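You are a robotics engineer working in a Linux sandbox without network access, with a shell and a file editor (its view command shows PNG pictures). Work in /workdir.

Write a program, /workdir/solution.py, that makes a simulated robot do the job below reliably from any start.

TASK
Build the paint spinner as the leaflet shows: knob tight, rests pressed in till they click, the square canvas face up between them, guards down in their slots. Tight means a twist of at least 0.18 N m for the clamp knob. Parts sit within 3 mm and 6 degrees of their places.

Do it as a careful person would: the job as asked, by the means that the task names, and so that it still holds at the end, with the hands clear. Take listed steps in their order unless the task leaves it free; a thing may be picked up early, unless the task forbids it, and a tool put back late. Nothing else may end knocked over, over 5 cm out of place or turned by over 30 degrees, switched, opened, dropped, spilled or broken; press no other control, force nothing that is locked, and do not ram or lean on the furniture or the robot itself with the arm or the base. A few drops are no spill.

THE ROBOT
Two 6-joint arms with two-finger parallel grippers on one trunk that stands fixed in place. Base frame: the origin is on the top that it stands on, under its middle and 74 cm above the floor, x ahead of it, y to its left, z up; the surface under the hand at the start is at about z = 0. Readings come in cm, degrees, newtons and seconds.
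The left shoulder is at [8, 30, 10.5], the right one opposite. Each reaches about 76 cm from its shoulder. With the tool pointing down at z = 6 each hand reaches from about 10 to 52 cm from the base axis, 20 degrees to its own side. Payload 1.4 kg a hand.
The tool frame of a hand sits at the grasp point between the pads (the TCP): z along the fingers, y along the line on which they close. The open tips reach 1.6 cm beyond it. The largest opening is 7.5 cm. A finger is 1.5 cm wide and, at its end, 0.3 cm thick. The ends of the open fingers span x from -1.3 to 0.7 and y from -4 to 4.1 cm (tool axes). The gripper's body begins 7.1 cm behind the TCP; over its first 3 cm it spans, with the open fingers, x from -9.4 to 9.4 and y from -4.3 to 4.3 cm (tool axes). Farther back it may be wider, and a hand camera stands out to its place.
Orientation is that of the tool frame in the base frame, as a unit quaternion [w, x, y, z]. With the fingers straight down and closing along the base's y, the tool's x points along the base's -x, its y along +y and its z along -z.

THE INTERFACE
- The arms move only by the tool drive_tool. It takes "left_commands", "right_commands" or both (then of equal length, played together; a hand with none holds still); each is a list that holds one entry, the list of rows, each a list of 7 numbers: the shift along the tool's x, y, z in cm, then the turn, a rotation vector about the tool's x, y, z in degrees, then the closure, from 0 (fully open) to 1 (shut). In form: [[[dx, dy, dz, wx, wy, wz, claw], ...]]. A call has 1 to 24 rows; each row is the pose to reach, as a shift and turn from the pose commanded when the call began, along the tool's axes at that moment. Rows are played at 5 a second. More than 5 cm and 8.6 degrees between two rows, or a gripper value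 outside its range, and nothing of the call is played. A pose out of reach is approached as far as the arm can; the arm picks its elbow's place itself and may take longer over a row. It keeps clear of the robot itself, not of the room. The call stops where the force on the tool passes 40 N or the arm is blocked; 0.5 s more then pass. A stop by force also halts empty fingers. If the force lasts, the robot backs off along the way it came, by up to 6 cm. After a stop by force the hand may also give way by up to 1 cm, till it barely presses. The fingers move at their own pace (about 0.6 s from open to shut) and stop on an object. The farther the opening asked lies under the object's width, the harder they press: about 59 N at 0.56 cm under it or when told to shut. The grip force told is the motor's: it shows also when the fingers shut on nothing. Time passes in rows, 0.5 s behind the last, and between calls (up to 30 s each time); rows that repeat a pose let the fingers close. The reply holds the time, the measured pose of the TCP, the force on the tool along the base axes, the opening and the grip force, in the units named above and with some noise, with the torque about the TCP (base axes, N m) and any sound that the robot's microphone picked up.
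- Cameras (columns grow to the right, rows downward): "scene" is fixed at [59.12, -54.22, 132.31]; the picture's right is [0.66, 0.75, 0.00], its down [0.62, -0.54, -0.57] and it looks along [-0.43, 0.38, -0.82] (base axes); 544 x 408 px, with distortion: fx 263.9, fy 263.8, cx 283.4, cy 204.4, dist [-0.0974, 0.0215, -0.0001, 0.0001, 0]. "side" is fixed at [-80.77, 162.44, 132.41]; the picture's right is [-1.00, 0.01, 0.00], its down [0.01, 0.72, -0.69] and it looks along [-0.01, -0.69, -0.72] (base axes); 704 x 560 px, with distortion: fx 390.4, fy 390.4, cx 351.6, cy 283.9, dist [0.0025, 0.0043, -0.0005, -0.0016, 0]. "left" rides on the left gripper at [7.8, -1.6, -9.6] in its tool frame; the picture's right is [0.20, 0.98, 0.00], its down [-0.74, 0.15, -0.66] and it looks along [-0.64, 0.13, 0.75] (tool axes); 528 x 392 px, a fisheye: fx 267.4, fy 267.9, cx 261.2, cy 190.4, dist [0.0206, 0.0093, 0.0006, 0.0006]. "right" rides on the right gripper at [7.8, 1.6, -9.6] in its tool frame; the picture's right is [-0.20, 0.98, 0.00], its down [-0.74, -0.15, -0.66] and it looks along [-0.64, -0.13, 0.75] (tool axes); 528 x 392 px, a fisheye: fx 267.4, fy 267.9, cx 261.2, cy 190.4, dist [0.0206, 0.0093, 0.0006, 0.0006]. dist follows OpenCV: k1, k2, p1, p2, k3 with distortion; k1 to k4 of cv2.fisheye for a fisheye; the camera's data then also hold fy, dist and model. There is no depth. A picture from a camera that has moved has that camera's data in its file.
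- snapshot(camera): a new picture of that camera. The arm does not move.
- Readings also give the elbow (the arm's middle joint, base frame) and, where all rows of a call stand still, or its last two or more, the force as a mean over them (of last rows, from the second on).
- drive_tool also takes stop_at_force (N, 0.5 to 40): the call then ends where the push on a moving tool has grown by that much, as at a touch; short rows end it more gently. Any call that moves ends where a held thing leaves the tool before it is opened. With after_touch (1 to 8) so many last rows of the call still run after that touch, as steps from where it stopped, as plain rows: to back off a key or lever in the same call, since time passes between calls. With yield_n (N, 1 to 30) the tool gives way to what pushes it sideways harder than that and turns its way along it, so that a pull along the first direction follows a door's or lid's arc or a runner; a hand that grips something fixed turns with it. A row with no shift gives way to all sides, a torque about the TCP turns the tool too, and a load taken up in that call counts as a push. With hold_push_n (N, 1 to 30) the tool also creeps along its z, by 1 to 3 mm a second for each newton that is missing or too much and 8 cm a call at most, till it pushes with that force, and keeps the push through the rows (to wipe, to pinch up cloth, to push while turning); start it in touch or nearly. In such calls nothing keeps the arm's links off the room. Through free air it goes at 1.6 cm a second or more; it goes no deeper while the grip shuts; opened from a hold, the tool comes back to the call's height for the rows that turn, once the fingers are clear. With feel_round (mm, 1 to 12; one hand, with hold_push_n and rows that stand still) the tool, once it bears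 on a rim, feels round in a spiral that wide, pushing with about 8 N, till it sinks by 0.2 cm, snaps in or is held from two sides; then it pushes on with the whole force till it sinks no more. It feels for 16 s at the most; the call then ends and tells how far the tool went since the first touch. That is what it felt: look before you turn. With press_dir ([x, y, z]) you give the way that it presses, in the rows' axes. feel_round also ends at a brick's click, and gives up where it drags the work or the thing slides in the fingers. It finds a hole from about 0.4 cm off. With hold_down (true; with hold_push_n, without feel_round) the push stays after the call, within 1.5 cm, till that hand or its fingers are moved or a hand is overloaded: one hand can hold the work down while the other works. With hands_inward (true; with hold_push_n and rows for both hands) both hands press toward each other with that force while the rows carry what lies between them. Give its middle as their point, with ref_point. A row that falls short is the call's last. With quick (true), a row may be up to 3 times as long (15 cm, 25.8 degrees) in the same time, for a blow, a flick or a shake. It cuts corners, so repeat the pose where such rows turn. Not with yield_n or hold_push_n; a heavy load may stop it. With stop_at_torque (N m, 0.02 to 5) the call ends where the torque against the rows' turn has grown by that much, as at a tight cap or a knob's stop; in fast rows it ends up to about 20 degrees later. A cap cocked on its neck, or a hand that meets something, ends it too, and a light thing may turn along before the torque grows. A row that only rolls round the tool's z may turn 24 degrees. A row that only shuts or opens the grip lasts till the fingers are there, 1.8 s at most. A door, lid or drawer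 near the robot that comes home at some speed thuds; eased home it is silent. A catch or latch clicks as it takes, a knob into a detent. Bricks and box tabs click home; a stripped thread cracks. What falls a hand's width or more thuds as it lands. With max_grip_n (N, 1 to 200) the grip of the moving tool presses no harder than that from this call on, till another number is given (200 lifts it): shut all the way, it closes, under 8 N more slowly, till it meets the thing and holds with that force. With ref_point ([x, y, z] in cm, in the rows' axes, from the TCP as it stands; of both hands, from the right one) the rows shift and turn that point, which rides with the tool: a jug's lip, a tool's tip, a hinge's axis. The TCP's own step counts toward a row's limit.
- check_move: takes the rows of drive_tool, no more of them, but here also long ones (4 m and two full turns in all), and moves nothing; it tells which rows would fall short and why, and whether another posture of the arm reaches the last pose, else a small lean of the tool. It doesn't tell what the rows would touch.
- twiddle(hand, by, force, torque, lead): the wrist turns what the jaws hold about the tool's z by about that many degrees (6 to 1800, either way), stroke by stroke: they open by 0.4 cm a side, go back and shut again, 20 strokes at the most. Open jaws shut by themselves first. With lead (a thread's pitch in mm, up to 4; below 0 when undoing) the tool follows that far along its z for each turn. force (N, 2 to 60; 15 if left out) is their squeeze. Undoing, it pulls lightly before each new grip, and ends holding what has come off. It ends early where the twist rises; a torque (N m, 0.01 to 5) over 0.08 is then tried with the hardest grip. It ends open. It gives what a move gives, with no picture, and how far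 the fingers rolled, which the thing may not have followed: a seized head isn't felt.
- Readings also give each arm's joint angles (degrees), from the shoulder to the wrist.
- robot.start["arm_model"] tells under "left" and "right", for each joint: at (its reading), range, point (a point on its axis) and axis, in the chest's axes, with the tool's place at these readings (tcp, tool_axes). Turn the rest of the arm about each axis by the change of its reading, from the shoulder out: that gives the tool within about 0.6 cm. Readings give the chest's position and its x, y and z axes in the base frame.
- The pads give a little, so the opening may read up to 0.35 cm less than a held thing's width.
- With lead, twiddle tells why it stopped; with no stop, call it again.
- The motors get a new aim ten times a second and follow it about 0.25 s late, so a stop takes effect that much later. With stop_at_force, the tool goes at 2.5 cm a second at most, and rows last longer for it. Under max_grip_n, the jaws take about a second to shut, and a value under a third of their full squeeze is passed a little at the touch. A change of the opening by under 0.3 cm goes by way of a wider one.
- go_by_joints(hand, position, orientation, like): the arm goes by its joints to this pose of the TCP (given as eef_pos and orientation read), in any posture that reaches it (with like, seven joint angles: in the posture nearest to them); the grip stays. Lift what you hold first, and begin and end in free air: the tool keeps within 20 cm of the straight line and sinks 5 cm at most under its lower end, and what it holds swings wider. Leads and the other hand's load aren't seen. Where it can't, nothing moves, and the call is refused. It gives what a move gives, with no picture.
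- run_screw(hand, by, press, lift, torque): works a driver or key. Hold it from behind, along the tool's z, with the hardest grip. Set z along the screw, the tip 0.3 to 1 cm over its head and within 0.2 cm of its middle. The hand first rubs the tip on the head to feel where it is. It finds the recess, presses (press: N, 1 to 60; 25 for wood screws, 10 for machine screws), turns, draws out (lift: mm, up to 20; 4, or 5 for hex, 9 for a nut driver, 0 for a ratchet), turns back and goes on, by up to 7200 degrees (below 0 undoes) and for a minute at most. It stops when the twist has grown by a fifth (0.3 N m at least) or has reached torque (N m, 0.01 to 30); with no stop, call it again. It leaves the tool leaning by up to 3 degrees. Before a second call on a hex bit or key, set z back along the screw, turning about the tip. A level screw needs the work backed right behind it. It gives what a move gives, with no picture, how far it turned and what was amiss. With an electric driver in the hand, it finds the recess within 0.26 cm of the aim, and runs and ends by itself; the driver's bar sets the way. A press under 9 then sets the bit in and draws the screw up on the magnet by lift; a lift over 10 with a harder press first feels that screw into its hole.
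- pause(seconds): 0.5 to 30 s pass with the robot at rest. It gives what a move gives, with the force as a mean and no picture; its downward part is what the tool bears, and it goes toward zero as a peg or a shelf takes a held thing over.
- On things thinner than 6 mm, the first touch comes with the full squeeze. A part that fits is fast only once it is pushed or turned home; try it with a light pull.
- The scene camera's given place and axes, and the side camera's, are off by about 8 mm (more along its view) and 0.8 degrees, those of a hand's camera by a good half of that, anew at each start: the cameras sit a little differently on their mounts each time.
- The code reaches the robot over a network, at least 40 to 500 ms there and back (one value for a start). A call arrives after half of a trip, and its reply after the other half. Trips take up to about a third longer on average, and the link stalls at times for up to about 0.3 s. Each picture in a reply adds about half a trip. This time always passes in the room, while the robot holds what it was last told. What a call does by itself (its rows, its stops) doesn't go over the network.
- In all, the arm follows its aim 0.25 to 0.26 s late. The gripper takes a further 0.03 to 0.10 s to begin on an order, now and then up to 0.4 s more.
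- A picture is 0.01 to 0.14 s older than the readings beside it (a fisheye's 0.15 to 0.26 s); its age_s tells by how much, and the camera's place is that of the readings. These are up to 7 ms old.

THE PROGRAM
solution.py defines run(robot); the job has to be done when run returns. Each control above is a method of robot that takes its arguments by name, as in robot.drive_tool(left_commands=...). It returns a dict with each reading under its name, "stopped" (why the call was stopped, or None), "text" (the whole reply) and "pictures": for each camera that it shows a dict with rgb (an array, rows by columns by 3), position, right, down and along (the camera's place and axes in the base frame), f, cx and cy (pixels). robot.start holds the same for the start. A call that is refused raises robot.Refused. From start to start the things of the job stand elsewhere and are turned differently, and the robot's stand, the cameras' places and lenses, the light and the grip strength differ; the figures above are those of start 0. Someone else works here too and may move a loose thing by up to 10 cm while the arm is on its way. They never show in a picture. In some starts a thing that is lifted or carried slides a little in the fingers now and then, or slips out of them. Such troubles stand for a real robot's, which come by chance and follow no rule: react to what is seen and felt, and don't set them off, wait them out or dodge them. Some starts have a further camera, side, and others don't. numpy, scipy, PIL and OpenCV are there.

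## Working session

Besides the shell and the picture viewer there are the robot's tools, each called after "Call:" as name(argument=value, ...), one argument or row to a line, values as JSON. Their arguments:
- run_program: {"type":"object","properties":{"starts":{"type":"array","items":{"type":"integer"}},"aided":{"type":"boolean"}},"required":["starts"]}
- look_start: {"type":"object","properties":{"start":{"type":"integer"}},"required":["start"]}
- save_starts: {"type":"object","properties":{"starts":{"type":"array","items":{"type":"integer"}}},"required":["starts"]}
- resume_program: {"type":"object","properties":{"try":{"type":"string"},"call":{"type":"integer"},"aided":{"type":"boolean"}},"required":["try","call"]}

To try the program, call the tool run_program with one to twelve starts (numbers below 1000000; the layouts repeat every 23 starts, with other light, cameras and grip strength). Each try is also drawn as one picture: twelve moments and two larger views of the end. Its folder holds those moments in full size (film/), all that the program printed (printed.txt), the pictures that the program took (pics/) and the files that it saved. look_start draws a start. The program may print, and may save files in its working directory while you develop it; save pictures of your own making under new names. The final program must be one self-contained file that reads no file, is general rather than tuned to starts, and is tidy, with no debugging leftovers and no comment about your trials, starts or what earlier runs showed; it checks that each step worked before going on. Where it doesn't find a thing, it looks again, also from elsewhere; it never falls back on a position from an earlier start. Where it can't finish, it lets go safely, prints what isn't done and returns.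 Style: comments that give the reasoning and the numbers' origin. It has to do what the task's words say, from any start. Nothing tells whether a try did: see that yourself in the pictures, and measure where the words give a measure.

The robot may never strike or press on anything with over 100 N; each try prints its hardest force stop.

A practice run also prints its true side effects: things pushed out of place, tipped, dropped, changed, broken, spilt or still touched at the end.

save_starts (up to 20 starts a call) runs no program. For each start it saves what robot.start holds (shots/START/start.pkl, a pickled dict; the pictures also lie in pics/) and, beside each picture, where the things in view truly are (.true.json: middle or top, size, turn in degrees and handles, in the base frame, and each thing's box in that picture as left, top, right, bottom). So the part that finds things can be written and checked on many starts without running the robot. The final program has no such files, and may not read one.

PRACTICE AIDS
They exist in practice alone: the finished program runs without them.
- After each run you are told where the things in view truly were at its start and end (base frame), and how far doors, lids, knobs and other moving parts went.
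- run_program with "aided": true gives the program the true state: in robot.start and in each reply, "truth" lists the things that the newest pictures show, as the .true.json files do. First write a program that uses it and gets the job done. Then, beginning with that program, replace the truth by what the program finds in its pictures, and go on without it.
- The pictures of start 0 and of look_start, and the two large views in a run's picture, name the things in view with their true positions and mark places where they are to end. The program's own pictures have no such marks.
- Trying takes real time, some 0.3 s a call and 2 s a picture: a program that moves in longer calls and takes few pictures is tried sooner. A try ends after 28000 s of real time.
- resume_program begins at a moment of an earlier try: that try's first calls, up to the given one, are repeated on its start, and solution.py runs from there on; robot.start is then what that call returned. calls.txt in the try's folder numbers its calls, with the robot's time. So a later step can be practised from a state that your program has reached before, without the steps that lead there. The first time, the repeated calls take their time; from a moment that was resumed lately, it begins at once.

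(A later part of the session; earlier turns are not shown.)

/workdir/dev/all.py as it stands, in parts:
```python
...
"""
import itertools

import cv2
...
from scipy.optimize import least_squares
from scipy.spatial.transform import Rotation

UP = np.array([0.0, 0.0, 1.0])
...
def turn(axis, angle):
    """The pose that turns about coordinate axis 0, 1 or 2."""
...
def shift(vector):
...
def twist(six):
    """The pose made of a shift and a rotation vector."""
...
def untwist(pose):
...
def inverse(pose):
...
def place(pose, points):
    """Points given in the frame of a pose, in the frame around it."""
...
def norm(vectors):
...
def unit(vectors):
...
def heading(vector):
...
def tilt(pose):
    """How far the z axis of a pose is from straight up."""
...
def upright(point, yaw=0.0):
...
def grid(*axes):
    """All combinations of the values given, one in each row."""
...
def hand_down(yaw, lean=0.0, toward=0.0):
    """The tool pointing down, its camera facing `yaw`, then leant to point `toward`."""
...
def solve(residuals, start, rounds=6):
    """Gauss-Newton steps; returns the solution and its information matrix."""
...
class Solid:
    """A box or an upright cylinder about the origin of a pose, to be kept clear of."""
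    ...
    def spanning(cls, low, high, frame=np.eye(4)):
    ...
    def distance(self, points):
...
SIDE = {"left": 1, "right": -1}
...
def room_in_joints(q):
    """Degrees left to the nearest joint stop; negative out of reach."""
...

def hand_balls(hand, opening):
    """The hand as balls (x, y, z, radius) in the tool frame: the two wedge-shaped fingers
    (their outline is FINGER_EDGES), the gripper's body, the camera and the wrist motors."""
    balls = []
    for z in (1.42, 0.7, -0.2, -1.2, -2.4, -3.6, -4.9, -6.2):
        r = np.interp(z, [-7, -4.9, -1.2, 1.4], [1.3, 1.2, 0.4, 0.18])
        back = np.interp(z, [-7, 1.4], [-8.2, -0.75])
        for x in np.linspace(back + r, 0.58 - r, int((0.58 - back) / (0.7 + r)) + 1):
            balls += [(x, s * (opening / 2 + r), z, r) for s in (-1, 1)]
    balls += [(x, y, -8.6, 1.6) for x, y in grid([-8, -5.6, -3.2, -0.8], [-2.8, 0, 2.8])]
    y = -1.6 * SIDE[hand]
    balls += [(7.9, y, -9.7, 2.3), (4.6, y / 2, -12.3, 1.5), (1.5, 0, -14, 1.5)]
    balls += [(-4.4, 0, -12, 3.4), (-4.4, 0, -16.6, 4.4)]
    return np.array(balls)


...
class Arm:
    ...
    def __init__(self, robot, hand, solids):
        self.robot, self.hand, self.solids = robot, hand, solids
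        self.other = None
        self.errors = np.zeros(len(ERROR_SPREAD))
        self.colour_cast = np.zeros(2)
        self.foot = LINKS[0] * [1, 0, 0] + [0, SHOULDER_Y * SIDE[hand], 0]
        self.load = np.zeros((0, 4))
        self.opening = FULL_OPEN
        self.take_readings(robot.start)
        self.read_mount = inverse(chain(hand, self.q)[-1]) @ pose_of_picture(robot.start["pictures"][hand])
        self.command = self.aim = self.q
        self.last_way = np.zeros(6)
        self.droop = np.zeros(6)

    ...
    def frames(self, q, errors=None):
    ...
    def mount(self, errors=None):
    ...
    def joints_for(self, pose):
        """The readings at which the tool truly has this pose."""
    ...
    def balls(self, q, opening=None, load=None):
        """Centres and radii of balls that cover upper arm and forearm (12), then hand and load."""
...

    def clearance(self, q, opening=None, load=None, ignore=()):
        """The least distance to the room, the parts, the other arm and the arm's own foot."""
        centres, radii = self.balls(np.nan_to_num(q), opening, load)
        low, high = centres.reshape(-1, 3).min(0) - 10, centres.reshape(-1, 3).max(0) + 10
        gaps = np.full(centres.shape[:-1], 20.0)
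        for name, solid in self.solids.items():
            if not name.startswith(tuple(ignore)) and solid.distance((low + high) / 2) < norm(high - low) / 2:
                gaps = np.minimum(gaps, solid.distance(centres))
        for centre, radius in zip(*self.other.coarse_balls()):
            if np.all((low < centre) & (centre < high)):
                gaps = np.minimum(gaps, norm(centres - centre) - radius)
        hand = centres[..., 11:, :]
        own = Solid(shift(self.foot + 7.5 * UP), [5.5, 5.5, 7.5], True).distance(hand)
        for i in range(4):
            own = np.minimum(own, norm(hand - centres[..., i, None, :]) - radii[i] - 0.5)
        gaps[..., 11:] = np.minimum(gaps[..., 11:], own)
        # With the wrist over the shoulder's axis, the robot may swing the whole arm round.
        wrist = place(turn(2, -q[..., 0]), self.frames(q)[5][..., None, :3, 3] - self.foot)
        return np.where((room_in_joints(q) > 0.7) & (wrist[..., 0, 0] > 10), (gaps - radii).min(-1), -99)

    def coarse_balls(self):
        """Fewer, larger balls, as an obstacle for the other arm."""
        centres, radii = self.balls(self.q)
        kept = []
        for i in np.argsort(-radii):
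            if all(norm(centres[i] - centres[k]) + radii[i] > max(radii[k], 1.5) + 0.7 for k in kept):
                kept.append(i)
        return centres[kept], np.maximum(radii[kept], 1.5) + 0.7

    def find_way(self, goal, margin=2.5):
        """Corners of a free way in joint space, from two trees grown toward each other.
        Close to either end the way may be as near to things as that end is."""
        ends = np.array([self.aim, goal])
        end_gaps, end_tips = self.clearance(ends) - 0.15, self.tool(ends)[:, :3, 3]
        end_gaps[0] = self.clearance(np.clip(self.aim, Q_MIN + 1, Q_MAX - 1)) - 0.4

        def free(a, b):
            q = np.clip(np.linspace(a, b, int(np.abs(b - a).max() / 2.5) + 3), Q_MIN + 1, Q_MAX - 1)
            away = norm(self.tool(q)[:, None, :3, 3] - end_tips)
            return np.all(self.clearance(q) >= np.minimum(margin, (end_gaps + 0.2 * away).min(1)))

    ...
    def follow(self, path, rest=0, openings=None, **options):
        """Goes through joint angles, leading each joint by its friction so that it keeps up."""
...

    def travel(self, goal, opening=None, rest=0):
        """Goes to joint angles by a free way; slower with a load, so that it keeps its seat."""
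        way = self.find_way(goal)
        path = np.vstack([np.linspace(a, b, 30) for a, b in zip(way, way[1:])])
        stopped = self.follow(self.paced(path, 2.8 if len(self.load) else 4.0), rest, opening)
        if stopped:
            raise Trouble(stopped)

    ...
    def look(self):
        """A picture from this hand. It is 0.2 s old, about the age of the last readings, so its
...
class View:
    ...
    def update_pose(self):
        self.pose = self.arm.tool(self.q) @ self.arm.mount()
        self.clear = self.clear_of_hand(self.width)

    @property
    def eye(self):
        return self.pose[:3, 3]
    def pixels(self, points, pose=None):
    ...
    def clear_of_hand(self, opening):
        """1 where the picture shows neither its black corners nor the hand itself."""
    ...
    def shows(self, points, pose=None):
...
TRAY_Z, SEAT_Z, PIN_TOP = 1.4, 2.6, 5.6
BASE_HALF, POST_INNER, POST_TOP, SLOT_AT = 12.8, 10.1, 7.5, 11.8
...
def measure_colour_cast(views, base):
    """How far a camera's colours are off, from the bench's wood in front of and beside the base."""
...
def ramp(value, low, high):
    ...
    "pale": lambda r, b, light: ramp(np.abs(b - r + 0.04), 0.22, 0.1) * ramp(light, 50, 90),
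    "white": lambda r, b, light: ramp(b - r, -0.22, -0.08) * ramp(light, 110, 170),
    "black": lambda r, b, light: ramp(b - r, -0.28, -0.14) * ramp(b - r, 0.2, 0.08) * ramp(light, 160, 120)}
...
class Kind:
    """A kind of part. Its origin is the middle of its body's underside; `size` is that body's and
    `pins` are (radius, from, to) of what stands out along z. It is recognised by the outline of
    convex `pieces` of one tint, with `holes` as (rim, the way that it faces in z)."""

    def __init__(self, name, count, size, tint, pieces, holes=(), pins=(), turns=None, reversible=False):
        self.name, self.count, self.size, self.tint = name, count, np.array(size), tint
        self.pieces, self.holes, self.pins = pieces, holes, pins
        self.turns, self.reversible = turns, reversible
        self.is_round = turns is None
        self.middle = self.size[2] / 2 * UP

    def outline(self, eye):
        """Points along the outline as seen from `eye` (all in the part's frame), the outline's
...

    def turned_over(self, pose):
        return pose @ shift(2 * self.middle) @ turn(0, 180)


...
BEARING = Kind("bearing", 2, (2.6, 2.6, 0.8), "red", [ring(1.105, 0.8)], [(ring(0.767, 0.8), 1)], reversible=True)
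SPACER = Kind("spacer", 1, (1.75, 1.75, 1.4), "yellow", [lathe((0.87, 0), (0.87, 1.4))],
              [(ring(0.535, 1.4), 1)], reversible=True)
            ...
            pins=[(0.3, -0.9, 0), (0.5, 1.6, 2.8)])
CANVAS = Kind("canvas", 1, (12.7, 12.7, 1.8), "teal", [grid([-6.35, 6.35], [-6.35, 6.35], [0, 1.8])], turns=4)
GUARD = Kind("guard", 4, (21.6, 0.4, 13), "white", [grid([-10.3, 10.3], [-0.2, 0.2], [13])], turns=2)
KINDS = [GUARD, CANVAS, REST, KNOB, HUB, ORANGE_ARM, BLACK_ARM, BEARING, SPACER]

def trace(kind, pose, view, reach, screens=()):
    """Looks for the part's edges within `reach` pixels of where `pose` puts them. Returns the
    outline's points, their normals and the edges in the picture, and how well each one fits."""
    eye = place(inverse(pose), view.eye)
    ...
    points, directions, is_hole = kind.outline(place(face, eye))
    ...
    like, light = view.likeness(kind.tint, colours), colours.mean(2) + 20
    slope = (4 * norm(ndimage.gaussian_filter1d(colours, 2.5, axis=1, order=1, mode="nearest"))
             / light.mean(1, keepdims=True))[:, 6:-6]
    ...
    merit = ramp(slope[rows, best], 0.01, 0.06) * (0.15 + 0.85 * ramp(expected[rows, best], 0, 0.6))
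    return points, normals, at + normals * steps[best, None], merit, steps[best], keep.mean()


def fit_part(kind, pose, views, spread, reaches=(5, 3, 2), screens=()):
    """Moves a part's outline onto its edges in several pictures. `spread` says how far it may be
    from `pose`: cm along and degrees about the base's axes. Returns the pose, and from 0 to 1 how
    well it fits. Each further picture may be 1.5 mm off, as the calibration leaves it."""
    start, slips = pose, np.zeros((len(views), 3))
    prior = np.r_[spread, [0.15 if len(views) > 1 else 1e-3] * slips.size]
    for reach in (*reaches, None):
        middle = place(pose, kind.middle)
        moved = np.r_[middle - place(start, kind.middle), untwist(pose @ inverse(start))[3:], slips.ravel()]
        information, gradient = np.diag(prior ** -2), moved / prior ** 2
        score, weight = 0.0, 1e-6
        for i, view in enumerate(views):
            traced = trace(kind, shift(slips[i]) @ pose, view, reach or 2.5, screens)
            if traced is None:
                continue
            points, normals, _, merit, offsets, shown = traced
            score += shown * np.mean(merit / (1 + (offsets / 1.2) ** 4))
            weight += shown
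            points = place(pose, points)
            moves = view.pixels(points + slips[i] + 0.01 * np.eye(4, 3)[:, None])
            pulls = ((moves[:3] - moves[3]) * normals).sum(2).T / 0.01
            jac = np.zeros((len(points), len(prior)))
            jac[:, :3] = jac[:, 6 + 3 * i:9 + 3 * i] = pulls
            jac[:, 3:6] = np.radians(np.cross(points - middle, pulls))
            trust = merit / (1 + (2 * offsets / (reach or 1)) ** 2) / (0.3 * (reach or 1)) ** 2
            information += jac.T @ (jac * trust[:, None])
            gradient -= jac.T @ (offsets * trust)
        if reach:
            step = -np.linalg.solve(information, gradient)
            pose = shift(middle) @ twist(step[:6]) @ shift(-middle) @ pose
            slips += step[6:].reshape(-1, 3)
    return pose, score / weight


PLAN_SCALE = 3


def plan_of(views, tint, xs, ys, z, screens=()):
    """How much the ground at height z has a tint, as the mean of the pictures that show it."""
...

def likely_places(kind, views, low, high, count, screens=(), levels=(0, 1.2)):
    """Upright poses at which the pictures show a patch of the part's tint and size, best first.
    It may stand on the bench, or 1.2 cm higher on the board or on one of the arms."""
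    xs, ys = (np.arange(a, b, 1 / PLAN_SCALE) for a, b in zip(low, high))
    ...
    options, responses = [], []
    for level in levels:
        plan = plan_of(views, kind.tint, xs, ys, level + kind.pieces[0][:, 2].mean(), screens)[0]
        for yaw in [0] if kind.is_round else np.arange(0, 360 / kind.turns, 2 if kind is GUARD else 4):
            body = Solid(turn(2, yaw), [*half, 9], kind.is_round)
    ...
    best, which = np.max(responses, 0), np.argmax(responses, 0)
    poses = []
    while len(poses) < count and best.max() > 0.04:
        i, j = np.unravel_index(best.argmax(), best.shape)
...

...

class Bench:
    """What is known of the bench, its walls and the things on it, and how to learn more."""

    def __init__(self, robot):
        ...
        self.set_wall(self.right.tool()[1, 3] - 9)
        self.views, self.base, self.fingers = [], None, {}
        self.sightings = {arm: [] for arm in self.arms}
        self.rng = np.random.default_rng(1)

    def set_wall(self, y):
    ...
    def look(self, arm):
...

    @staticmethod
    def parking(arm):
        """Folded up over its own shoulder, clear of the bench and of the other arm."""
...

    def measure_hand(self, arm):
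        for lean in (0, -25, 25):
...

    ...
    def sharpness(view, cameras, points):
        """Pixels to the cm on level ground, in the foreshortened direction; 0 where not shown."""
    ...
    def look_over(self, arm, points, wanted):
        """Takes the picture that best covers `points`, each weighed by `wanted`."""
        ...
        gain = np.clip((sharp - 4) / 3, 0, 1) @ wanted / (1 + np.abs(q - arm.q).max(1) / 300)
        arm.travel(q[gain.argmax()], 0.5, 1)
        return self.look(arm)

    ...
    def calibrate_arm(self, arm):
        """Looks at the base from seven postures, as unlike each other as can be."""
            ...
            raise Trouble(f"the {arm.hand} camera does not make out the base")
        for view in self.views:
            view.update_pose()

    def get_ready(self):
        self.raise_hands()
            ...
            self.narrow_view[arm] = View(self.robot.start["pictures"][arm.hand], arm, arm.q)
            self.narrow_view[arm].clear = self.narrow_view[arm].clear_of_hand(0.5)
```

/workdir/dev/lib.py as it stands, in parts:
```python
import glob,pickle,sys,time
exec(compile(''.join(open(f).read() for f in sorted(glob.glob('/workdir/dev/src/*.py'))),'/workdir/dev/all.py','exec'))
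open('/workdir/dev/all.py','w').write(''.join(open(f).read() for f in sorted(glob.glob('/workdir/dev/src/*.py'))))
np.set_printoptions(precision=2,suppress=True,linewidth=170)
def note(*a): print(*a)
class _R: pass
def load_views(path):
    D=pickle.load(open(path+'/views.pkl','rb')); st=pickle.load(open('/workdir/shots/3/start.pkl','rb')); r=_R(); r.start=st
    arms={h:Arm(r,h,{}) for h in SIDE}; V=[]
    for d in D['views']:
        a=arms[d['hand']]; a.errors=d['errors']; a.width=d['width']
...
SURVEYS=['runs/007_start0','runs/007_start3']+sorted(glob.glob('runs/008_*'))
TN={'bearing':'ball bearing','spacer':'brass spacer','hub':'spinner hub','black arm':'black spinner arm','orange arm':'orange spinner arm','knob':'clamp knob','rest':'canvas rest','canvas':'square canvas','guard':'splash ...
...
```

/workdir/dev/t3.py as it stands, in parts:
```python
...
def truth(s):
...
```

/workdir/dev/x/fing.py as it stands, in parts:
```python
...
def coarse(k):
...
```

View /workdir/dev/a.png

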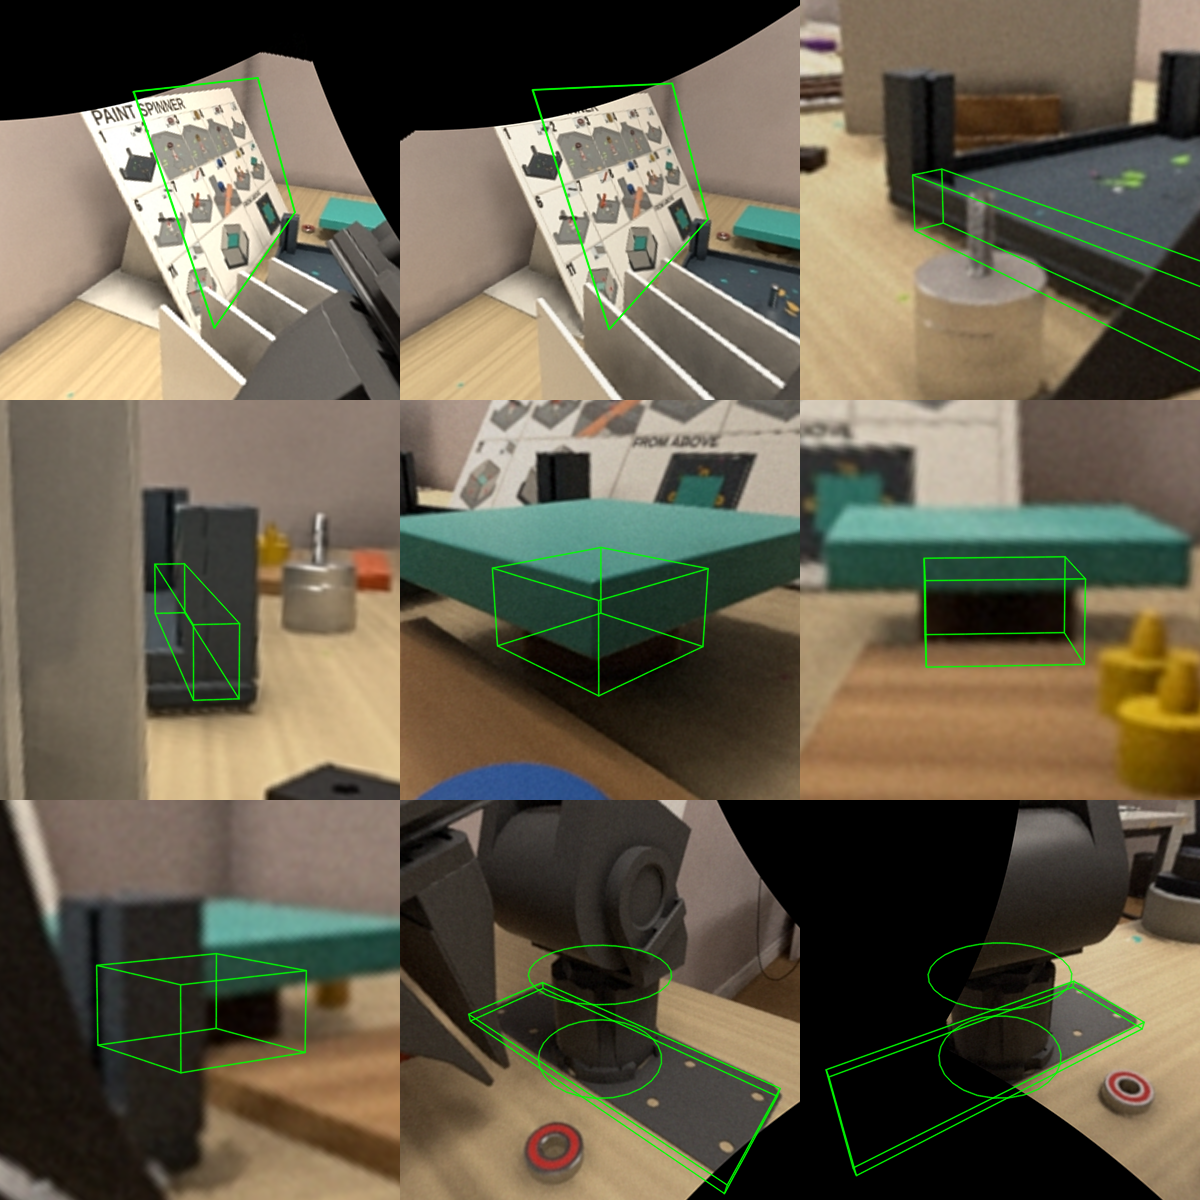

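```bash
cd /workdir && python3 - <<'E'
def edit(p,*pairs):
    s=open(p).read()
    for a,b in zip(pairs[::2],pairs[1::2]):
        assert s.count(a)==1,(s.count(a),a); s=s.replace(a,b)
    open(p,'w').write(s)
import inspect
open('dev/ed.py','w').write('''import glob
def edit(n,*pairs):
    p=glob.glob('/workdir/dev/src/%s*.py'%n)[0] if isinstance(n,int) else n; s=open(p).read()
    for a,b in zip(pairs[::2],pairs[1::2]):
        if isinstance(a,tuple):
            assert s.count(a[0])==1,(s.count(a[0]),a[0]); i=s.index(a[0]); j=s.index(a[1],i+1) if a[1] else len(s); s=s[:i]+b+s[j:]
        else:
            assert s.count(a)==1,(s.count(a),a); s=s.replace(a,b)
    open(p,'w').write(s)
''')
E
python3 - <<'E'
import sys; sys.path.insert(0,'dev')
from ed import edit
edit(40,'''    "white":''','''    "brown": lambda r, b, light: ramp(r, 0.19, 0.27) * ramp(np.abs(r + b + 0.1), 0.35, 0.25),
    "white":''',
'''turns=None, reversible=False):''','''turns=None, reversible=False,
                 levels=(0, 1.2)):''',
'''self.turns, self.reversible = turns, reversible''','''self.turns, self.reversible, self.levels = turns, reversible, levels''',
'''with `holes` as (rim, the way that it faces in z)."""''','''with `holes` as (rim, the way that it faces in z). It stands at
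    one of the `levels`: mostly on the bench, or 1.2 cm higher on the board or on one of the arms."""''',
'''[0, 1.8])], turns=4)''','''[0, 1.8])], turns=4,
              levels=[3.3])''',
'''[13])], turns=2)
KINDS = [GUARD, CANVAS,''','''[13])], turns=2, levels=[1])
BOARD = Kind("board", 1, (17.5, 17.5, 1.2), "brown", [grid([-8.73, 8.73], [-8.73, 8.73], [0, 1.2])], turns=4, levels=[0])
KINDS = [GUARD, CANVAS, BOARD,''',
'''    def turned_over(self''','''    def balls(self):
        """The part as balls (x, y, z, radius), for keeping it clear while it is carried."""
        radius = np.clip(self.size.min() / 2, 0.2, 0.8)
        reach = self.size / 2 - radius
        centres = grid(*[np.linspace(-r, r, int(np.ceil(r / 1.3)) + 1) for r in reach])
        if self.is_round:
            centres[:, :2] = unit(centres[:, :2]) * reach[0]
        pins = [(0, 0, z, r) for r, low, high in self.pins for z in (low + r, high - r)]
        return np.array([(*(centre + self.middle), radius) for centre in centres] + pins)

    def resting(self, point, axis, level):
        """The pose of a round part over `point` that touches the ground at `level`, its axis as given."""
        slant = np.arccos(np.clip(axis[2], -1, 1))
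        height = level + self.size[0] / 2 * np.sin(slant) + self.middle[2] * abs(axis[2])
        return upright([*point[:2], height], heading(axis)) @ turn(1, np.degrees(slant)) @ shift(-self.middle)

    def turned_over(self''',
'''    slope = (4 * norm(''','''    if kind is BEARING:
        # Its red seal lies between steel rings that may be dark or glaring, so only redness counts.
        colours = colours @ np.array([[1], [-1.7], [0.7]], np.float32) * 2
    slope = (4 * norm(''',
('def fit_part(','PLAN_SCALE ='),'''def fit_part(kind, pose, views, spread, reaches=(5, 3, 2), screens=()):
    """Moves a part's outline onto its edges in one or more pictures. `spread` says how far it may be
    from `pose`: cm along and degrees about its own axes. Returns the pose, and from 0 to 1 how well
    it fits. Of several cameras each may be off by its `doubt`, and blur may swell an outline."""
    start, slips = pose, np.zeros((len(views), 4))
    prior = np.r_[spread, np.ravel([[view.doubt if len(views) > 1 else 1e-3] * 3 + [0.3] for view in views])]
    about = shift(kind.middle)
    for reach in (*reaches, 0):
        moved = np.r_[untwist(inverse(start @ about) @ pose @ about), slips.ravel()]
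        information, gradient = np.diag(prior ** -2), moved / prior ** 2
        score, weight = 0.0, 1e-6
        for i, view in enumerate(views):
            seen = shift(slips[i, :3]) @ pose
            traced = trace(kind, seen, view, reach or 2.5, screens)
            if traced is None:
                continue
            points, normals, offsets, merit, shown = traced
            score += shown * np.mean(merit / (1 + (offsets / 1.2) ** 4))
            weight += shown
            moves = view.pixels(place(seen, points + 0.01 * np.eye(4, 3)[:, None]))
            pulls = ((moves[:3] - moves[3]) * normals).sum(2).T / 0.01
            jac = np.zeros((len(points), len(prior)))
            jac[:, :6] = np.c_[pulls, np.radians(np.cross(points - kind.middle, pulls))]
            jac[:, 6 + 4 * i:10 + 4 * i] = np.c_[pulls @ pose[:3, :3].T, np.ones(len(points))]
            misses, noise = offsets - slips[i, 3], 0.3 * max(reach, 1)
            trust = merit / (noise ** 2 + 0.36 * misses ** 2)
            information += jac.T @ (jac * trust[:, None])
            gradient -= jac.T @ (misses * trust)
        if reach:
            step = -np.linalg.solve(information, gradient)
            pose = pose @ about @ twist(step[:6]) @ inverse(about)
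            slips += step[6:].reshape(-1, 4)
    return pose, score / weight


''',
'''outline's points, their normals and the edges in the picture, and how well each one fits."""''',
'''outline's points, their normals in the picture, how far out the edges lie, how well each one
    fits, and the share of the outline that shows."""''',
'''return points, normals, at + normals * steps[best, None], merit, steps[best], keep.mean()''','''return points, normals, steps[best], merit, keep.mean()''',
''', screens=(), levels=(0, 1.2)):
    """Upright poses at which the pictures show a patch of the part's tint and size, best first.
    It may stand on the bench, or 1.2 cm higher on the board or on one of the arms."""''',''', screens=(), taken=()):
    """Upright poses outside the solids `taken` at which the pictures show a patch of the part's tint
    and size, best first."""''',
'''    for level in levels:
        plan = plan_of(views, kind.tint, xs, ys, level + kind.pieces[0][:, 2].mean(), screens)[0]
''','''    for level in kind.levels:
        plan = plan_of(views, kind.tint, xs, ys, level + kind.pieces[0][:, 2].mean(), screens)[0]
''',
'''    poses = []
    while len(poses) < count and best.max() > 0.04:''','''    for solid in taken:
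        best[solid.distance(grid(xs, ys, [solid.pose[2, 3]])).reshape(best.shape) < 0.4] = 0
    poses = []
    while len(poses) < count and best.max() > 0.03:''')
edit(30,'''        self.clear = self.clear_of_hand(self.width)
''','''        self.clear = self.clear_of_hand(self.width)
        # How far (cm) the camera may be from that pose: what the calibration leaves.
        self.doubt = 0.15
''')
edit(10,'import itertools\n','import functools\nimport itertools\n','def hand_balls(','@functools.lru_cache(maxsize=None)\ndef hand_balls(')
edit(20,('    def clearance(','    def find_way('),'''    def clearance(self, q, opening=None, load=None, ignore=()):
        """The least distance to the room, the parts, the other arm and the arm's own foot."""
        centres, radii = self.balls(np.nan_to_num(q), opening, load)
        hand = centres[..., 11:, :]
        gaps = np.full(centres.shape[:-1], 20.0)
        own = np.minimum(Solid(shift(self.foot + 4 * UP), [3.8, 3.8, 4], True).distance(hand),
                         Solid(shift(self.foot + 11 * UP), [6, 6, 4.5], True).distance(hand))
        for i in range(4):
            own = np.minimum(own, norm(hand - centres[..., i, None, :]) - radii[i] - 0.5)
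        gaps[..., 11:] = own
        gaps = (gaps - radii).min(-1)
        middle = centres[..., 12:, :].reshape(-1, 3).mean(0)
        extent = (norm(centres - middle) + radii)[centres[..., 2] - radii < 20].max(initial=0)
        for name, solid in self.solids.items():
            is_near = solid.half.max() > 15 or solid.distance(middle) < extent + 5
            if is_near and not name.startswith(tuple(ignore)):
                gaps = np.minimum(gaps, (solid.distance(centres) - radii).min(-1))
        if "other arm" not in ignore:
            gaps = np.minimum(gaps, self.other.gap_to(centres, radii))
        # With the wrist over the shoulder's axis, the robot may swing the whole arm round.
        wrist = place(turn(2, -q[..., 0]), self.frames(q)[5][..., None, :3, 3] - self.foot)
        return np.where((room_in_joints(q) > 0.7) & (wrist[..., 0, 0] > 10), gaps, -99)

    def gap_to(self, centres, radii):
        """The distance from this arm, taken as fewer and larger balls, to the other arm's balls."""
        if self.coarse[0] is not self.q:
            own, sizes = self.balls(self.q)
            kept = []
            for i in np.argsort(-sizes):
                if np.all(norm(own[i] - own[kept]) + sizes[i] > np.maximum(sizes[kept], 1.0) + 0.5):
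                    kept.append(i)
            self.coarse = self.q, own[kept], np.maximum(sizes[kept], 1.0) + 0.5
        _, own, sizes = self.coarse
        gaps = cdist(centres.reshape(-1, 3), own) - sizes
        return (gaps.min(1).reshape(centres.shape[:-1]) - radii).min(-1)

    def hides(self, eye, points):
        """Whether this arm is in the way between the other hand's camera and each point."""
        centres, radii = self.balls(self.q, self.width, np.zeros((0, 4)))
        if norm(centres - eye).min() < 3:
            return np.zeros(len(points), bool)
        rays, offsets = unit(points - eye), centres - eye
        along = np.clip(rays @ offsets.T, 0, norm(points - eye)[:, None] - 0.3)
        return (norm(offsets - along[..., None] * rays[:, None]) < radii + 0.3).any(1)

''','''        self.other = None
''','''        self.other, self.coarse = None, [None]
''')
edit(10,'from scipy.spatial.transform','from scipy.spatial.distance import cdist\nfrom scipy.spatial.transform')
edit(50,'''class Bench:''','''class Thing:
    """One part, and how well its pictures fitted."""
    numbers = itertools.count(100)

    def __init__(self, kind, pose, score):
        self.kind, self.pose, self.score = kind, pose, score
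        self.name = f"{kind.name} {next(self.numbers)}"
        self.is_sure = self.is_built_in = False

    @property
    def middle(self):
        return place(self.pose, self.kind.middle)


class Bench:''',
'''        self.views, self.base, self.fingers = [], None, {}
''','''        self.views, self.base, self.fingers = [], None, {}
        self.things, self.mistaken = [], []
''',
('    @staticmethod\n    def parking(','    def measure_hand('),'''    def parking(self, arm):
        """Folded up over its own shoulder and turned aside, as far as the wall allows."""
        swing = 25 if arm is self.left else -np.clip(1.8 * (arm.foot[1] - self.wall_y - 14), 0, 45)
        return np.array([swing, -25, 90, 80, 0, 0.0])

    def park(self, arm):
        if np.abs(arm.aim - self.parking(arm)).max() > 3:
            arm.travel(self.parking(arm))

    def go(self, arm, q, opening=None, rest=0, then=()):
        """Travels to a posture. The other arm gives way first, if it is near that or the ones to follow."""
        if arm.other.gap_to(*arm.balls(np.array([q, *then]))).min() < 3:
            self.park(arm.other)
        try:
            way = arm.find_way(q)
        except Trouble:
            self.park(arm.other)
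            way = arm.find_way(q, 1.2)
        arm.travel(q, opening, rest, way)

''',
'''        arm.travel(q[gain.argmax()], 0.5, 1)''','''        arm.travel(q[gain.argmax()], 0.5, 2)''',
'''        for view in self.views:
            view.update_pose()
''','''        for view in self.views:
            view.update_pose()
        arm.colour_cast = measure_colour_cast([s.view for s in sightings], self.base)
''',
'''clear_of_hand(0.5)

''','''clear_of_hand(0.5)

    # The room

    def find_wall(self):
        """The side wall is no nearer than the bench's wood has been seen to go."""
        ys = np.arange(self.wall_y + 8, -130, -1.0)
        wood = plan_of(self.views, "wood", np.arange(0, 55.0), ys, 0)[0]
        is_bench = ndimage.maximum_filter1d((wood > 0.6).sum(0) >= 10, 3, origin=-1)
        self.set_wall(min(self.wall_y, ys[is_bench.argmin()] + 1.5))

    def find_leaflets(self):
        """Leaflets lean back by about 30 degrees wherever the far side of the bench shows no wood.
        Their feet are in one line, where the wood gives way to paper, 18 cm before the wall."""
        xs, ys = np.arange(44, 66, 0.5), np.arange(self.wall_y, 90, 1.0)
        wood, seen = plan_of(self.views, "wood", xs, ys, 0, self.screens())
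        paper = plan_of(self.views, "white", xs, ys, 0, self.screens())[0]
        is_bare = ndimage.binary_closing((wood[xs > 58] > 0.5).mean(0) > 0.4, np.ones(8))
        evidence = ((wood - paper) * seen)[:, ~is_bare].sum(1)
        foot = min(xs[np.cumsum(evidence + 1).argmax()], 58)
        del self.solids["leaflets"]
        self.solids["back wall"] = Solid.spanning([foot + 17, -200, 0], [200, 200, 200])
        for number, (run,) in enumerate(ndimage.find_objects(ndimage.label(~is_bare)[0])):
            self.solids[f"leaflet {number}"] = Solid.spanning(
                [0, ys[run][0] - 2, -1], [25, ys[run][-1] + 2, 32], shift([foot - 0.5, 0, 0]) @ turn(1, 25))

    def add_base(self):
        solids = self.solids
        solids["tray"] = Solid.spanning([-BASE_HALF, -BASE_HALF, 0], [BASE_HALF, BASE_HALF, TRAY_Z], self.base)
        solids["seat"] = Solid(self.base @ shift(UP), [1.5, 1.5, SEAT_Z - 1.15], True)
        solids["pin"] = Solid(self.base @ shift(PIN_TOP / 2 * UP), [0.5, 0.5, PIN_TOP / 2], True)
        for side in range(4):
            frame = self.base @ turn(2, 90 * side)
            solids[f"rim {side}"] = Solid.spanning([11, -BASE_HALF, 0], [BASE_HALF, BASE_HALF, 2.8], frame)
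            solids[f"post {side}"] = Solid.spanning([POST_INNER, POST_INNER, 0], [BASE_HALF, BASE_HALF, POST_TOP], frame)

    def screens(self, but="nothing"):
        """The solids that are large enough to hide a part from a camera."""
        names = ("guard", "canvas", "stand", "post", "rim", "hub", "camera mast")
        return [solid for name, solid in self.solids.items() if name.startswith(names) and not name.startswith(but)]

    def cover(self, arm, count, near=None):
        """Takes pictures of the bench, or of the part of it `near` a place, till all of it has been seen twice."""
        for _ in range(count):
            points = grid(np.arange(4, 60, 3), np.arange(self.wall_y - 5, 42, 3), [0.5])
            times = np.zeros(len(points))
            for view in self.views:
                is_hidden = np.any([solid.hides(view.eye, points) for solid in self.screens()], 0)
                times += ramp(self.sharpness(view, view.pose, points), 4, 7) * np.where(is_hidden, 0.25, 1)
            wanted = np.clip(2 - times, 0, 2) ** 2 * (norm(points - arm.foot) < norm(points - arm.other.foot) + 8)
            if near is not None:
                wanted *= norm(points - near) < 15
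            if wanted.sum() < (40 if near is None else 8):
                break
            self.look_over(arm, points, wanted)
            self.find_wall()

    def survey(self):
        self.get_ready()
        for arm in (self.right, self.left):
            self.park(arm.other)
            self.calibrate_arm(arm)
            self.add_base()
            self.find_wall()
            self.cover(arm, 10 if arm is self.right else 7)
        self.take_stock()

    def take_stock(self):
        for kind in KINDS:
            self.recognise(kind)
        self.find_leaflets()
        guards, canvases = self.loose(GUARD), self.loose(CANVAS)
        if guards:
            middle = np.mean([guard.middle for guard in guards], 0)
            self.solids["stand"] = Solid(upright([*middle[:2], 2], heading(guards[0].pose[:3, 0])), [6.3, 7.7, 2])
        for canvas in canvases:
            self.solids["pedestal"] = Solid(shift([*canvas.middle[:2], 1.6]), [3.1, 3.1, 1.6], True)
        # What else lies about, such as another kit's parts, is flat and is only to be flown over.
        del self.solids["unseen"]
        self.solids["clutter"] = Solid.spanning([-200, -200, -50], [200, 200, 2.2])

    # The parts

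    def loose(self, kind):
        return [thing for thing in self.things if thing.kind is kind and not thing.is_built_in]

    def put(self, thing, pose):
        """Notes where a thing is; with None, that it is no longer there."""
        for name in [name for name in self.solids if name.startswith(thing.name)]:
            del self.solids[name]
        self.things = [other for other in self.things if other is not thing]
        if pose is not None:
            kind, thing.pose = thing.kind, pose
            self.things.append(thing)
            self.solids[thing.name] = Solid(pose @ shift(kind.middle), kind.size / 2, kind.is_round)
            for radius, low, high in kind.pins:
                self.solids[f"{thing.name} {low}"] = Solid(
                    pose @ shift((low + high) / 2 * UP), [radius, radius, (high - low) / 2], True)

    def best_fit(self, kind, pose, views, reaches):
        """Fits a part standing upright. A round one that fits badly so is tried leaning and lying too."""
        screens = self.screens(kind.name)
        levels = [level - pose[2, 3] for level in kind.levels]
        fits = [fit_part(kind, shift(rise * UP) @ pose, views, [1, 1, 0.15, 0.3, 0.3, 5], reaches, screens)
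                for rise in levels]
        best = max(fits, key=lambda fit: fit[1])
        if kind.is_round and best[1] < 0.8:
            slants = (45, 90) if kind.reversible else (40, 90, 180)
            axes = {tuple(np.round(hand_down(0, 180 - slant, yaw)[:3, 2], 3)) for slant, yaw in grid(slants, range(0, 360, 45))}
            for axis in sorted(axes):
                start = kind.resting(place(best[0], kind.middle), np.array(axis), 0.3 * best[0][2, 3])
                fit = fit_part(kind, start, views, [0.7, 0.7, 0.7, 20, 20, 1], reaches, screens)
                if fit[1] - 0.06 > best[1] and place(fit[0], kind.middle)[2] > kind.middle[2] - 0.2:
                    fits.append(fit)
        pose, score = max(fits, key=lambda fit: fit[1])
        return kind.turned_over(pose) if kind.reversible and tilt(pose) > 90 else pose, score

    def recognise(self, kind):
        """Picks the parts of a kind that are still missing out of the pictures at hand."""
        missing = kind.count - sum(thing.kind is kind for thing in self.things)
        taken = [self.solids[thing.name] for thing in self.things if thing.kind.tint == kind.tint]
        taken += [Solid(shift(point), [1.2, 1.2, 1], True) for other, point in self.mistaken if other is kind]
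        found = []
        for pose in likely_places(kind, self.views, (-2, self.wall_y - 2), (66, 46), missing + (9 if kind is SPACER else 3),
                                  self.screens(kind.name), taken):
            face = place(pose, kind.pieces[0].mean(0) * UP)
            views = [view for view in self.views if view.shows(face)
                     and not any(solid.hides(view.eye, face) for solid in self.screens(kind.name))]
            views.sort(key=lambda view: norm(view.eye - face) / (0.2 + view.shows(place(pose, kind.pieces[0])).mean()))
            found.append(Thing(kind, *self.best_fit(kind, pose, views[:4], (5, 3, 2))))
        for thing in sorted(found, key=lambda thing: -thing.score):
            is_new = all(norm(thing.middle - other.middle) > 1.5 for other in self.things if other.kind is kind)
            if missing and is_new and thing.score > 0.35:
                thing.is_sure = thing.score > 0.75 and tilt(thing.pose) < 5
                self.put(thing, thing.pose)
                missing -= 1
        note(kind.name, *['%.2f%s' % (t.score, '*' * (t in self.things)) for t in found])

    def camera_postures(self, arm, point, near, far, ignore=(), count=5000):
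        """Random free postures whose camera has `point` in the open part of its picture."""
        draw = self.rng.uniform
        tools = hand_down(draw(-180, 180, count), draw(0, 75, count), draw(-180, 180, count))
        cameras = tools @ arm.mount()
        in_picture = unit(np.c_[draw(-0.45, 0.45, count), draw(-0.45, -0.3, count), np.ones(count)])
        rays = (cameras[:, :3, :3] @ in_picture[..., None])[..., 0]
        eyes = point - rays * draw(near, far, (count, 1))
        tools[:, :3, 3] = eyes - cameras[:, :3, 3]
        q = arm.joints_for(tools)
        good = np.flatnonzero(room_in_joints(q) > 3)[:900]
        if len(good):
            good = good[arm.clearance(q[good], 0.5, ignore=ignore) > 2.5]
        return q[good], eyes[good]

    def inspect(self, thing):
        """Three close pictures from unlike sides settle what a thing is and how it lies.
        From straight above, the ceiling light would glare on it."""
        kind, views = thing.kind, []
        arm = min(self.arms, key=lambda arm: norm(thing.middle - arm.foot) + 15 * SIDE[arm.hand])
        q, eyes = self.camera_postures(arm, thing.middle, 13 + kind.size[0] / 2, 30, ["other arm"])
        corners = place(thing.pose, kind.balls()[:, :3])
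        cost = norm(eyes - thing.middle) / 5 + np.abs(unit(eyes - thing.middle)[:, 2] - 0.75) * 6
        cost += [10 * np.any([solid.hides(eye, corners) for solid in self.screens(kind.name)], 0).mean() for eye in eyes]
        for _ in range(3 if len(q) else 0):
            best = (cost + np.abs(q - arm.q).max(1) / 150).argmin()
            cost += 3 * (unit(eyes - thing.middle) @ unit(eyes[best] - thing.middle)).clip(0) ** 2
            self.go(arm, q[best], 0.5, 3)
            views.append(self.look(arm))
        start = upright(thing.middle * [1, 1, 0], heading(thing.pose[:3, 0]))
        pose, thing.score = self.best_fit(kind, start, views, (12, 8, 5, 3, 2))
        thing.is_sure = thing.score > 0.6
        self.put(thing, pose if thing.is_sure else None)
        if not thing.is_sure:
            self.mistaken.append((kind, thing.middle))
        note('inspect', thing.name, thing.score, place(pose, kind.middle), tilt(pose))

''')
edit(20,'''    def travel(self, goal, opening=None, rest=0):''','''    def travel(self, goal, opening=None, rest=0, way=None):''','''        way = self.find_way(goal)
''','''        way = way or self.find_way(goal)
''')
E
cat >> dev/lib.py <<'E'
def bench_of(D):
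    r=_R(); r.start=pickle.load(open('/workdir/shots/3/start.pkl','rb')); b=Bench(r); b.base=D['base']
    for a in b.arms:
        o=[v.arm for v in D['V'] if v.arm.hand==a.hand][0]; a.errors=o.errors; a.colour_cast=o.colour_cast
    b.add_base(); return b
def against_truth(b,W,truth):
    out=[]
    for t in b.things:
        k=t.kind; d=[(place(t.pose,k.middle+UP*{'hub':1.3,'rest':.15}.get(k.name,0))-place(W,np.array(u['centre'])),u['tilt']) for u in truth.get(TN.get(k.name,'spinner parts board'),[])]
        d=min(d,key=lambda x:norm(x[0])) if d else (np.ones(3)*9,0)
        if norm(d[0])>.55 or abs(d[1]-tilt(t.pose))>4 or not t.is_sure: out.append('%s %.2f %s tilt %d/%d'%(k.name,t.score,d[0].round(1),tilt(t.pose),d[1]))
    return '; '.join(out)
E
cat > dev/t6.py <<'E'
import sys; sys.path.insert(0,'dev')
import lib
from lib import *
lib.note=lambda *a: print('  ',*a) if a[0] in('bearing','spacer') else 0
for p in SURVEYS[int(sys.argv[1])::2]:
    D=load_views(p); b=bench_of(D); t0=time.time(); w=[]
    for n in range(9,D['ns'],3): b.views=D['V'][:n]; b.find_wall(); w.append(round(b.wall_y))
    b.views=D['V'][:D['ns']]; print(p,w); b.take_stock()
    print('  ',[(s.pose[0,3].round(),(s.pose[1,3]+s.half[1]*np.array([-1,1])).round().tolist()) [1] for n,s in b.solids.items() if n[:4]=='leaf'],b.solids['back wall'].pose[0,3]*2-217,len(b.things),against_truth(b,D['W'],D['truth']),round(time.time()-t0),'s')
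E
export OMP_NUM_THREADS=1 OPENBLAS_NUM_THREADS=1; python3 dev/t6.py 0 > /tmp/a 2>&1 & python3 dev/t6.py 1 > /tmp/b 2>&1; wait; cat /tmp/a /tmp/b
```

```text
runs/007_start0 [-64, -68, -68, -68, -68, -68, -68, -68]
   bearing 0.92* 0.45 0.81* 0.32 0.22
   spacer 0.86* 0.67 0.54 0.57 0.56 0.55 0.53 0.36 0.38 0.16
   [[-70.0, -63.0], [-47.0, 1.0], [37.0, 92.0]] 56.0 17 board 0.71 [-0.2 -0.1  0.1] tilt 0/0 24 s
runs/008_start1 [-39, -64, -64, -64, -64, -64, -64, -64, -64, -64]
   bearing 0.92* 0.97* 0.30 0.17
   spacer 0.87* 0.68 0.67 0.64 0.67 0.25 0.32 0.36 0.42 0.18
   [[-66.0, -59.0], [-48.0, 1.0], [41.0, 92.0]] 50.0 17 board 0.61 [9. 9. 9.] tilt 0/0; rest 0.93 [-0.2  0.1 -0.8] tilt 0/0; rest 0.91 [-0.3 -0.1 -0.8] tilt 0/0; rest 0.91 [-0.1 -0.  -0.8] tilt 0/0; knob 0.85 [-0.1 -0.2 -0.9] tilt 0/0; black arm 0.69 [-0.3  0.  -0.1] tilt 0/0; bearing 0.97 [ 0.   0.1 -0.9] tilt 0/0; spacer 0.87 [-0.   0.  -0.1] tilt 87/90 28 s
runs/008_start13 [-68, -68, -69, -69, -69, -69, -69, -69]
   bearing 0.51* 0.39 0.59* 0.31 0.22
   spacer 0.74* 0.57 0.54 0.54 0.55 0.28 0.39 0.39 0.41 0.32
   [[-71.0, -64.0], [-53.0, -6.0], [36.0, 91.0]] 54.5 17 canvas 0.73 [ 0.4  0.2 -0.2] tilt 2/0; board 0.63 [-0.2  0.2  0.1] tilt 1/0; bearing 0.59 [-0.4  0.3 -0.2] tilt 48/44; bearing 0.51 [ 0.  -0.1  0. ] tilt 0/0; spacer 0.74 [-0.1  0.2  0.2] tilt 85/90 27 s
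runs/008_start2 [-56, -79, -79, -79, -79, -79, -79, -79]
   bearing 0.46 0.84* 0.67* 0.37 0.47
   spacer 0.71* 0.52 0.64 0.51 0.50 0.70 0.42 0.23 0.52 0.17
   [[-81.0, -74.0], [-60.0, -11.0], [26.0, 92.0]] 54.0 17 guard 0.86 [ 0.5 -0.   0.2] tilt 0/0; board 0.50 [-0.2 -0.1  0.2] tilt 0/0; rest 0.88 [-0.2 -0.3 -0.7] tilt 0/0; knob 0.97 [-0.2 -0.   0.3] tilt 37/36; black arm 0.68 [-0.1  0.2 -0.2] tilt 0/0; bearing 0.67 [-0.5  0.3 -0.2] tilt 0/0; spacer 0.71 [10.1 95.2 -1.1] tilt 47/0 31 s
runs/008_start8 [-59, -59, -59, -59, -59, -59, -59, -59, -59]
   bearing 0.97* 0.81* 0.24 0.30 0.09
   spacer 0.87* 0.60 0.56 0.58 0.58 0.23 0.21 0.19 0.28 0.23
   [[-61.0, -54.0], [-39.0, 7.0], [45.0, 92.0]] 54.5 17 guard 0.98 [-0.6 -0.4  0.1] tilt 0/0; guard 0.98 [-0.5 -0.4  0.1] tilt 0/0; guard 0.98 [-0.4 -0.5  0.2] tilt 1/0; guard 0.96 [-0.5 -0.2  0.2] tilt 0/0; board 0.51 [9. 9. 9.] tilt 0/0; rest 0.90 [-0.   0.2 -0.9] tilt 0/0; black arm 0.64 [-0.3  0.1 -0.1] tilt 0/0; bearing 0.81 [ 0.   0.  -0.5] tilt 46/45 29 s
runs/007_start3 [-39, -39, -39, -54, -54, -54, -54, -54, -54]
   bearing 0.74* 0.89* 0.27 0.02 0.05
   spacer 0.84* 0.58 0.56 0.61 0.22 0.34 0.34 0.38 0.23 0.39
   [[-56.0, -49.0], [-32.0, 16.0], [51.0, 92.0]] 55.5 17 guard 0.80 [-0.7  0.1  0.1] tilt 0/0; board 0.53 [9. 9. 9.] tilt 0/0; rest 0.94 [ 0.1 -0.  -1. ] tilt 0/0; rest 0.89 [ 5.8  0.1 -0.9] tilt 0/0; rest 0.86 [-0.   0.1 -1. ] tilt 0/0; knob 0.93 [ 0.2 -0.  -1. ] tilt 0/0; black arm 0.75 [-0.2 -0.1 -0.2] tilt 0/0; bearing 0.74 [-0.3 -0.3 -0.6] tilt 48/46 26 s
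runs/008_start12 [-49, -50, -50, -50, -50, -50, -50, -50, -50]
   bearing 0.91* 0.68* 0.25 0.22 0.03
   spacer 0.81* 0.56 0.57 0.23 0.29 0.27 0.17 0.25 0.23 0.55
   [[-52.0, -45.0], [-29.0, 17.0], [55.0, 91.0]] 55.0 17 guard 0.83 [2.2 0.  0. ] tilt 0/0; canvas 0.80 [ 0.6  0.  -0.2] tilt 1/0; board 0.56 [9. 9. 9.] tilt 0/0; rest 0.91 [ 0.1 -0.1 -0.9] tilt 0/0; rest 0.90 [ 0.1 -0.2 -0.9] tilt 0/0; rest 0.90 [ 0.1 -0.2 -0.9] tilt 0/0; rest 0.89 [ 0.1 -6.  -0.9] tilt 0/0; knob 0.81 [ 0.4  0.1 -0.9] tilt 0/0; black arm 0.55 [-0.1  0.  -0.2] tilt 0/0; bearing 0.68 [-0.5 -0.2 -0.3] tilt 49/51 26 s
runs/008_start15 [-59, -59, -59, -59, -59, -59, -59, -59, -59]
   bearing 0.86* 0.69* 0.29 0.25 0.33
   spacer 0.79* 0.71 0.72 0.69 0.55 0.16 0.37 0.23 0.17 0.25
   [[-61.0, -54.0], [-40.0, 8.0], [46.0, 92.0]] 55.5 16 guard 0.91 [-0.6 -0.1 -0. ] tilt 0/0; canvas 0.74 [ 0.3  0.1 -0.1] tilt 0/0; board 0.61 [9. 9. 9.] tilt 0/0; rest 0.94 [-0.1 -0.1 -0.9] tilt 0/0; rest 0.93 [ 5.6 -0.7 -1. ] tilt 0/0; knob 0.87 [ 0.1 -0.  -0.8] tilt 0/0; bearing 0.69 [ 0.2 -0.1 -0.2] tilt 0/0 27 s
runs/008_start5 [-48, -49, -49, -49, -49, -49, -49, -49, -49]
   bearing 0.92* 0.96* 0.25 0.35 0.06
   spacer 0.57 0.69* 0.55 0.18 0.32 0.30 0.33 0.11 0.26 0.28
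   [[-51.0, -44.0], [-28.0, 19.0], [57.0, 91.0]] 54.5 17 guard 0.97 [-0.7 -0.2  0.2] tilt 0/0; guard 0.96 [-0.7 -0.2  0.2] tilt 0/0; board 0.63 [9. 9. 9.] tilt 0/0; rest 0.92 [ 5.9 -0.2 -0.8] tilt 0/0; rest 0.90 [ 0.2 -0.1 -0.8] tilt 0/0; bearing 0.96 [ 0.4  0.  -1. ] tilt 0/0; bearing 0.92 [ 0.5 -0.1 -0.5] tilt 0/0; spacer 0.69 [-0.2 -0.1 -0. ] tilt 0/0 29 s
runs/008_start9 [-48, -49, -49, -49, -49, -49, -49, -49, -49]
   bearing 0.89* 0.91* 0.19 0.39 0.03
   spacer 0.85* 0.71 0.25 0.63 0.28 0.32 0.15 0.35 0.30 0.20
   [[-51.0, -44.0], [-28.0, 19.0], [57.0, 91.0]] 56.0 17 guard 0.94 [-0.5  0.3  0. ] tilt 0/0; canvas 0.71 [-0.  -0.1 -0.2] tilt 1/0; board 0.53 [9. 9. 9.] tilt 0/0; rest 0.89 [ 5.5 -0.3 -1. ] tilt 0/0; rest 0.86 [-0.4 -0.2 -0.9] tilt 0/0; rest 0.86 [-0.5 -0.2 -1.1] tilt 0/0; knob 0.72 [-0.4 -0.2  0.1] tilt 84/90; bearing 0.89 [-0.6 -0.4 -0.3] tilt 0/0 28 s
```

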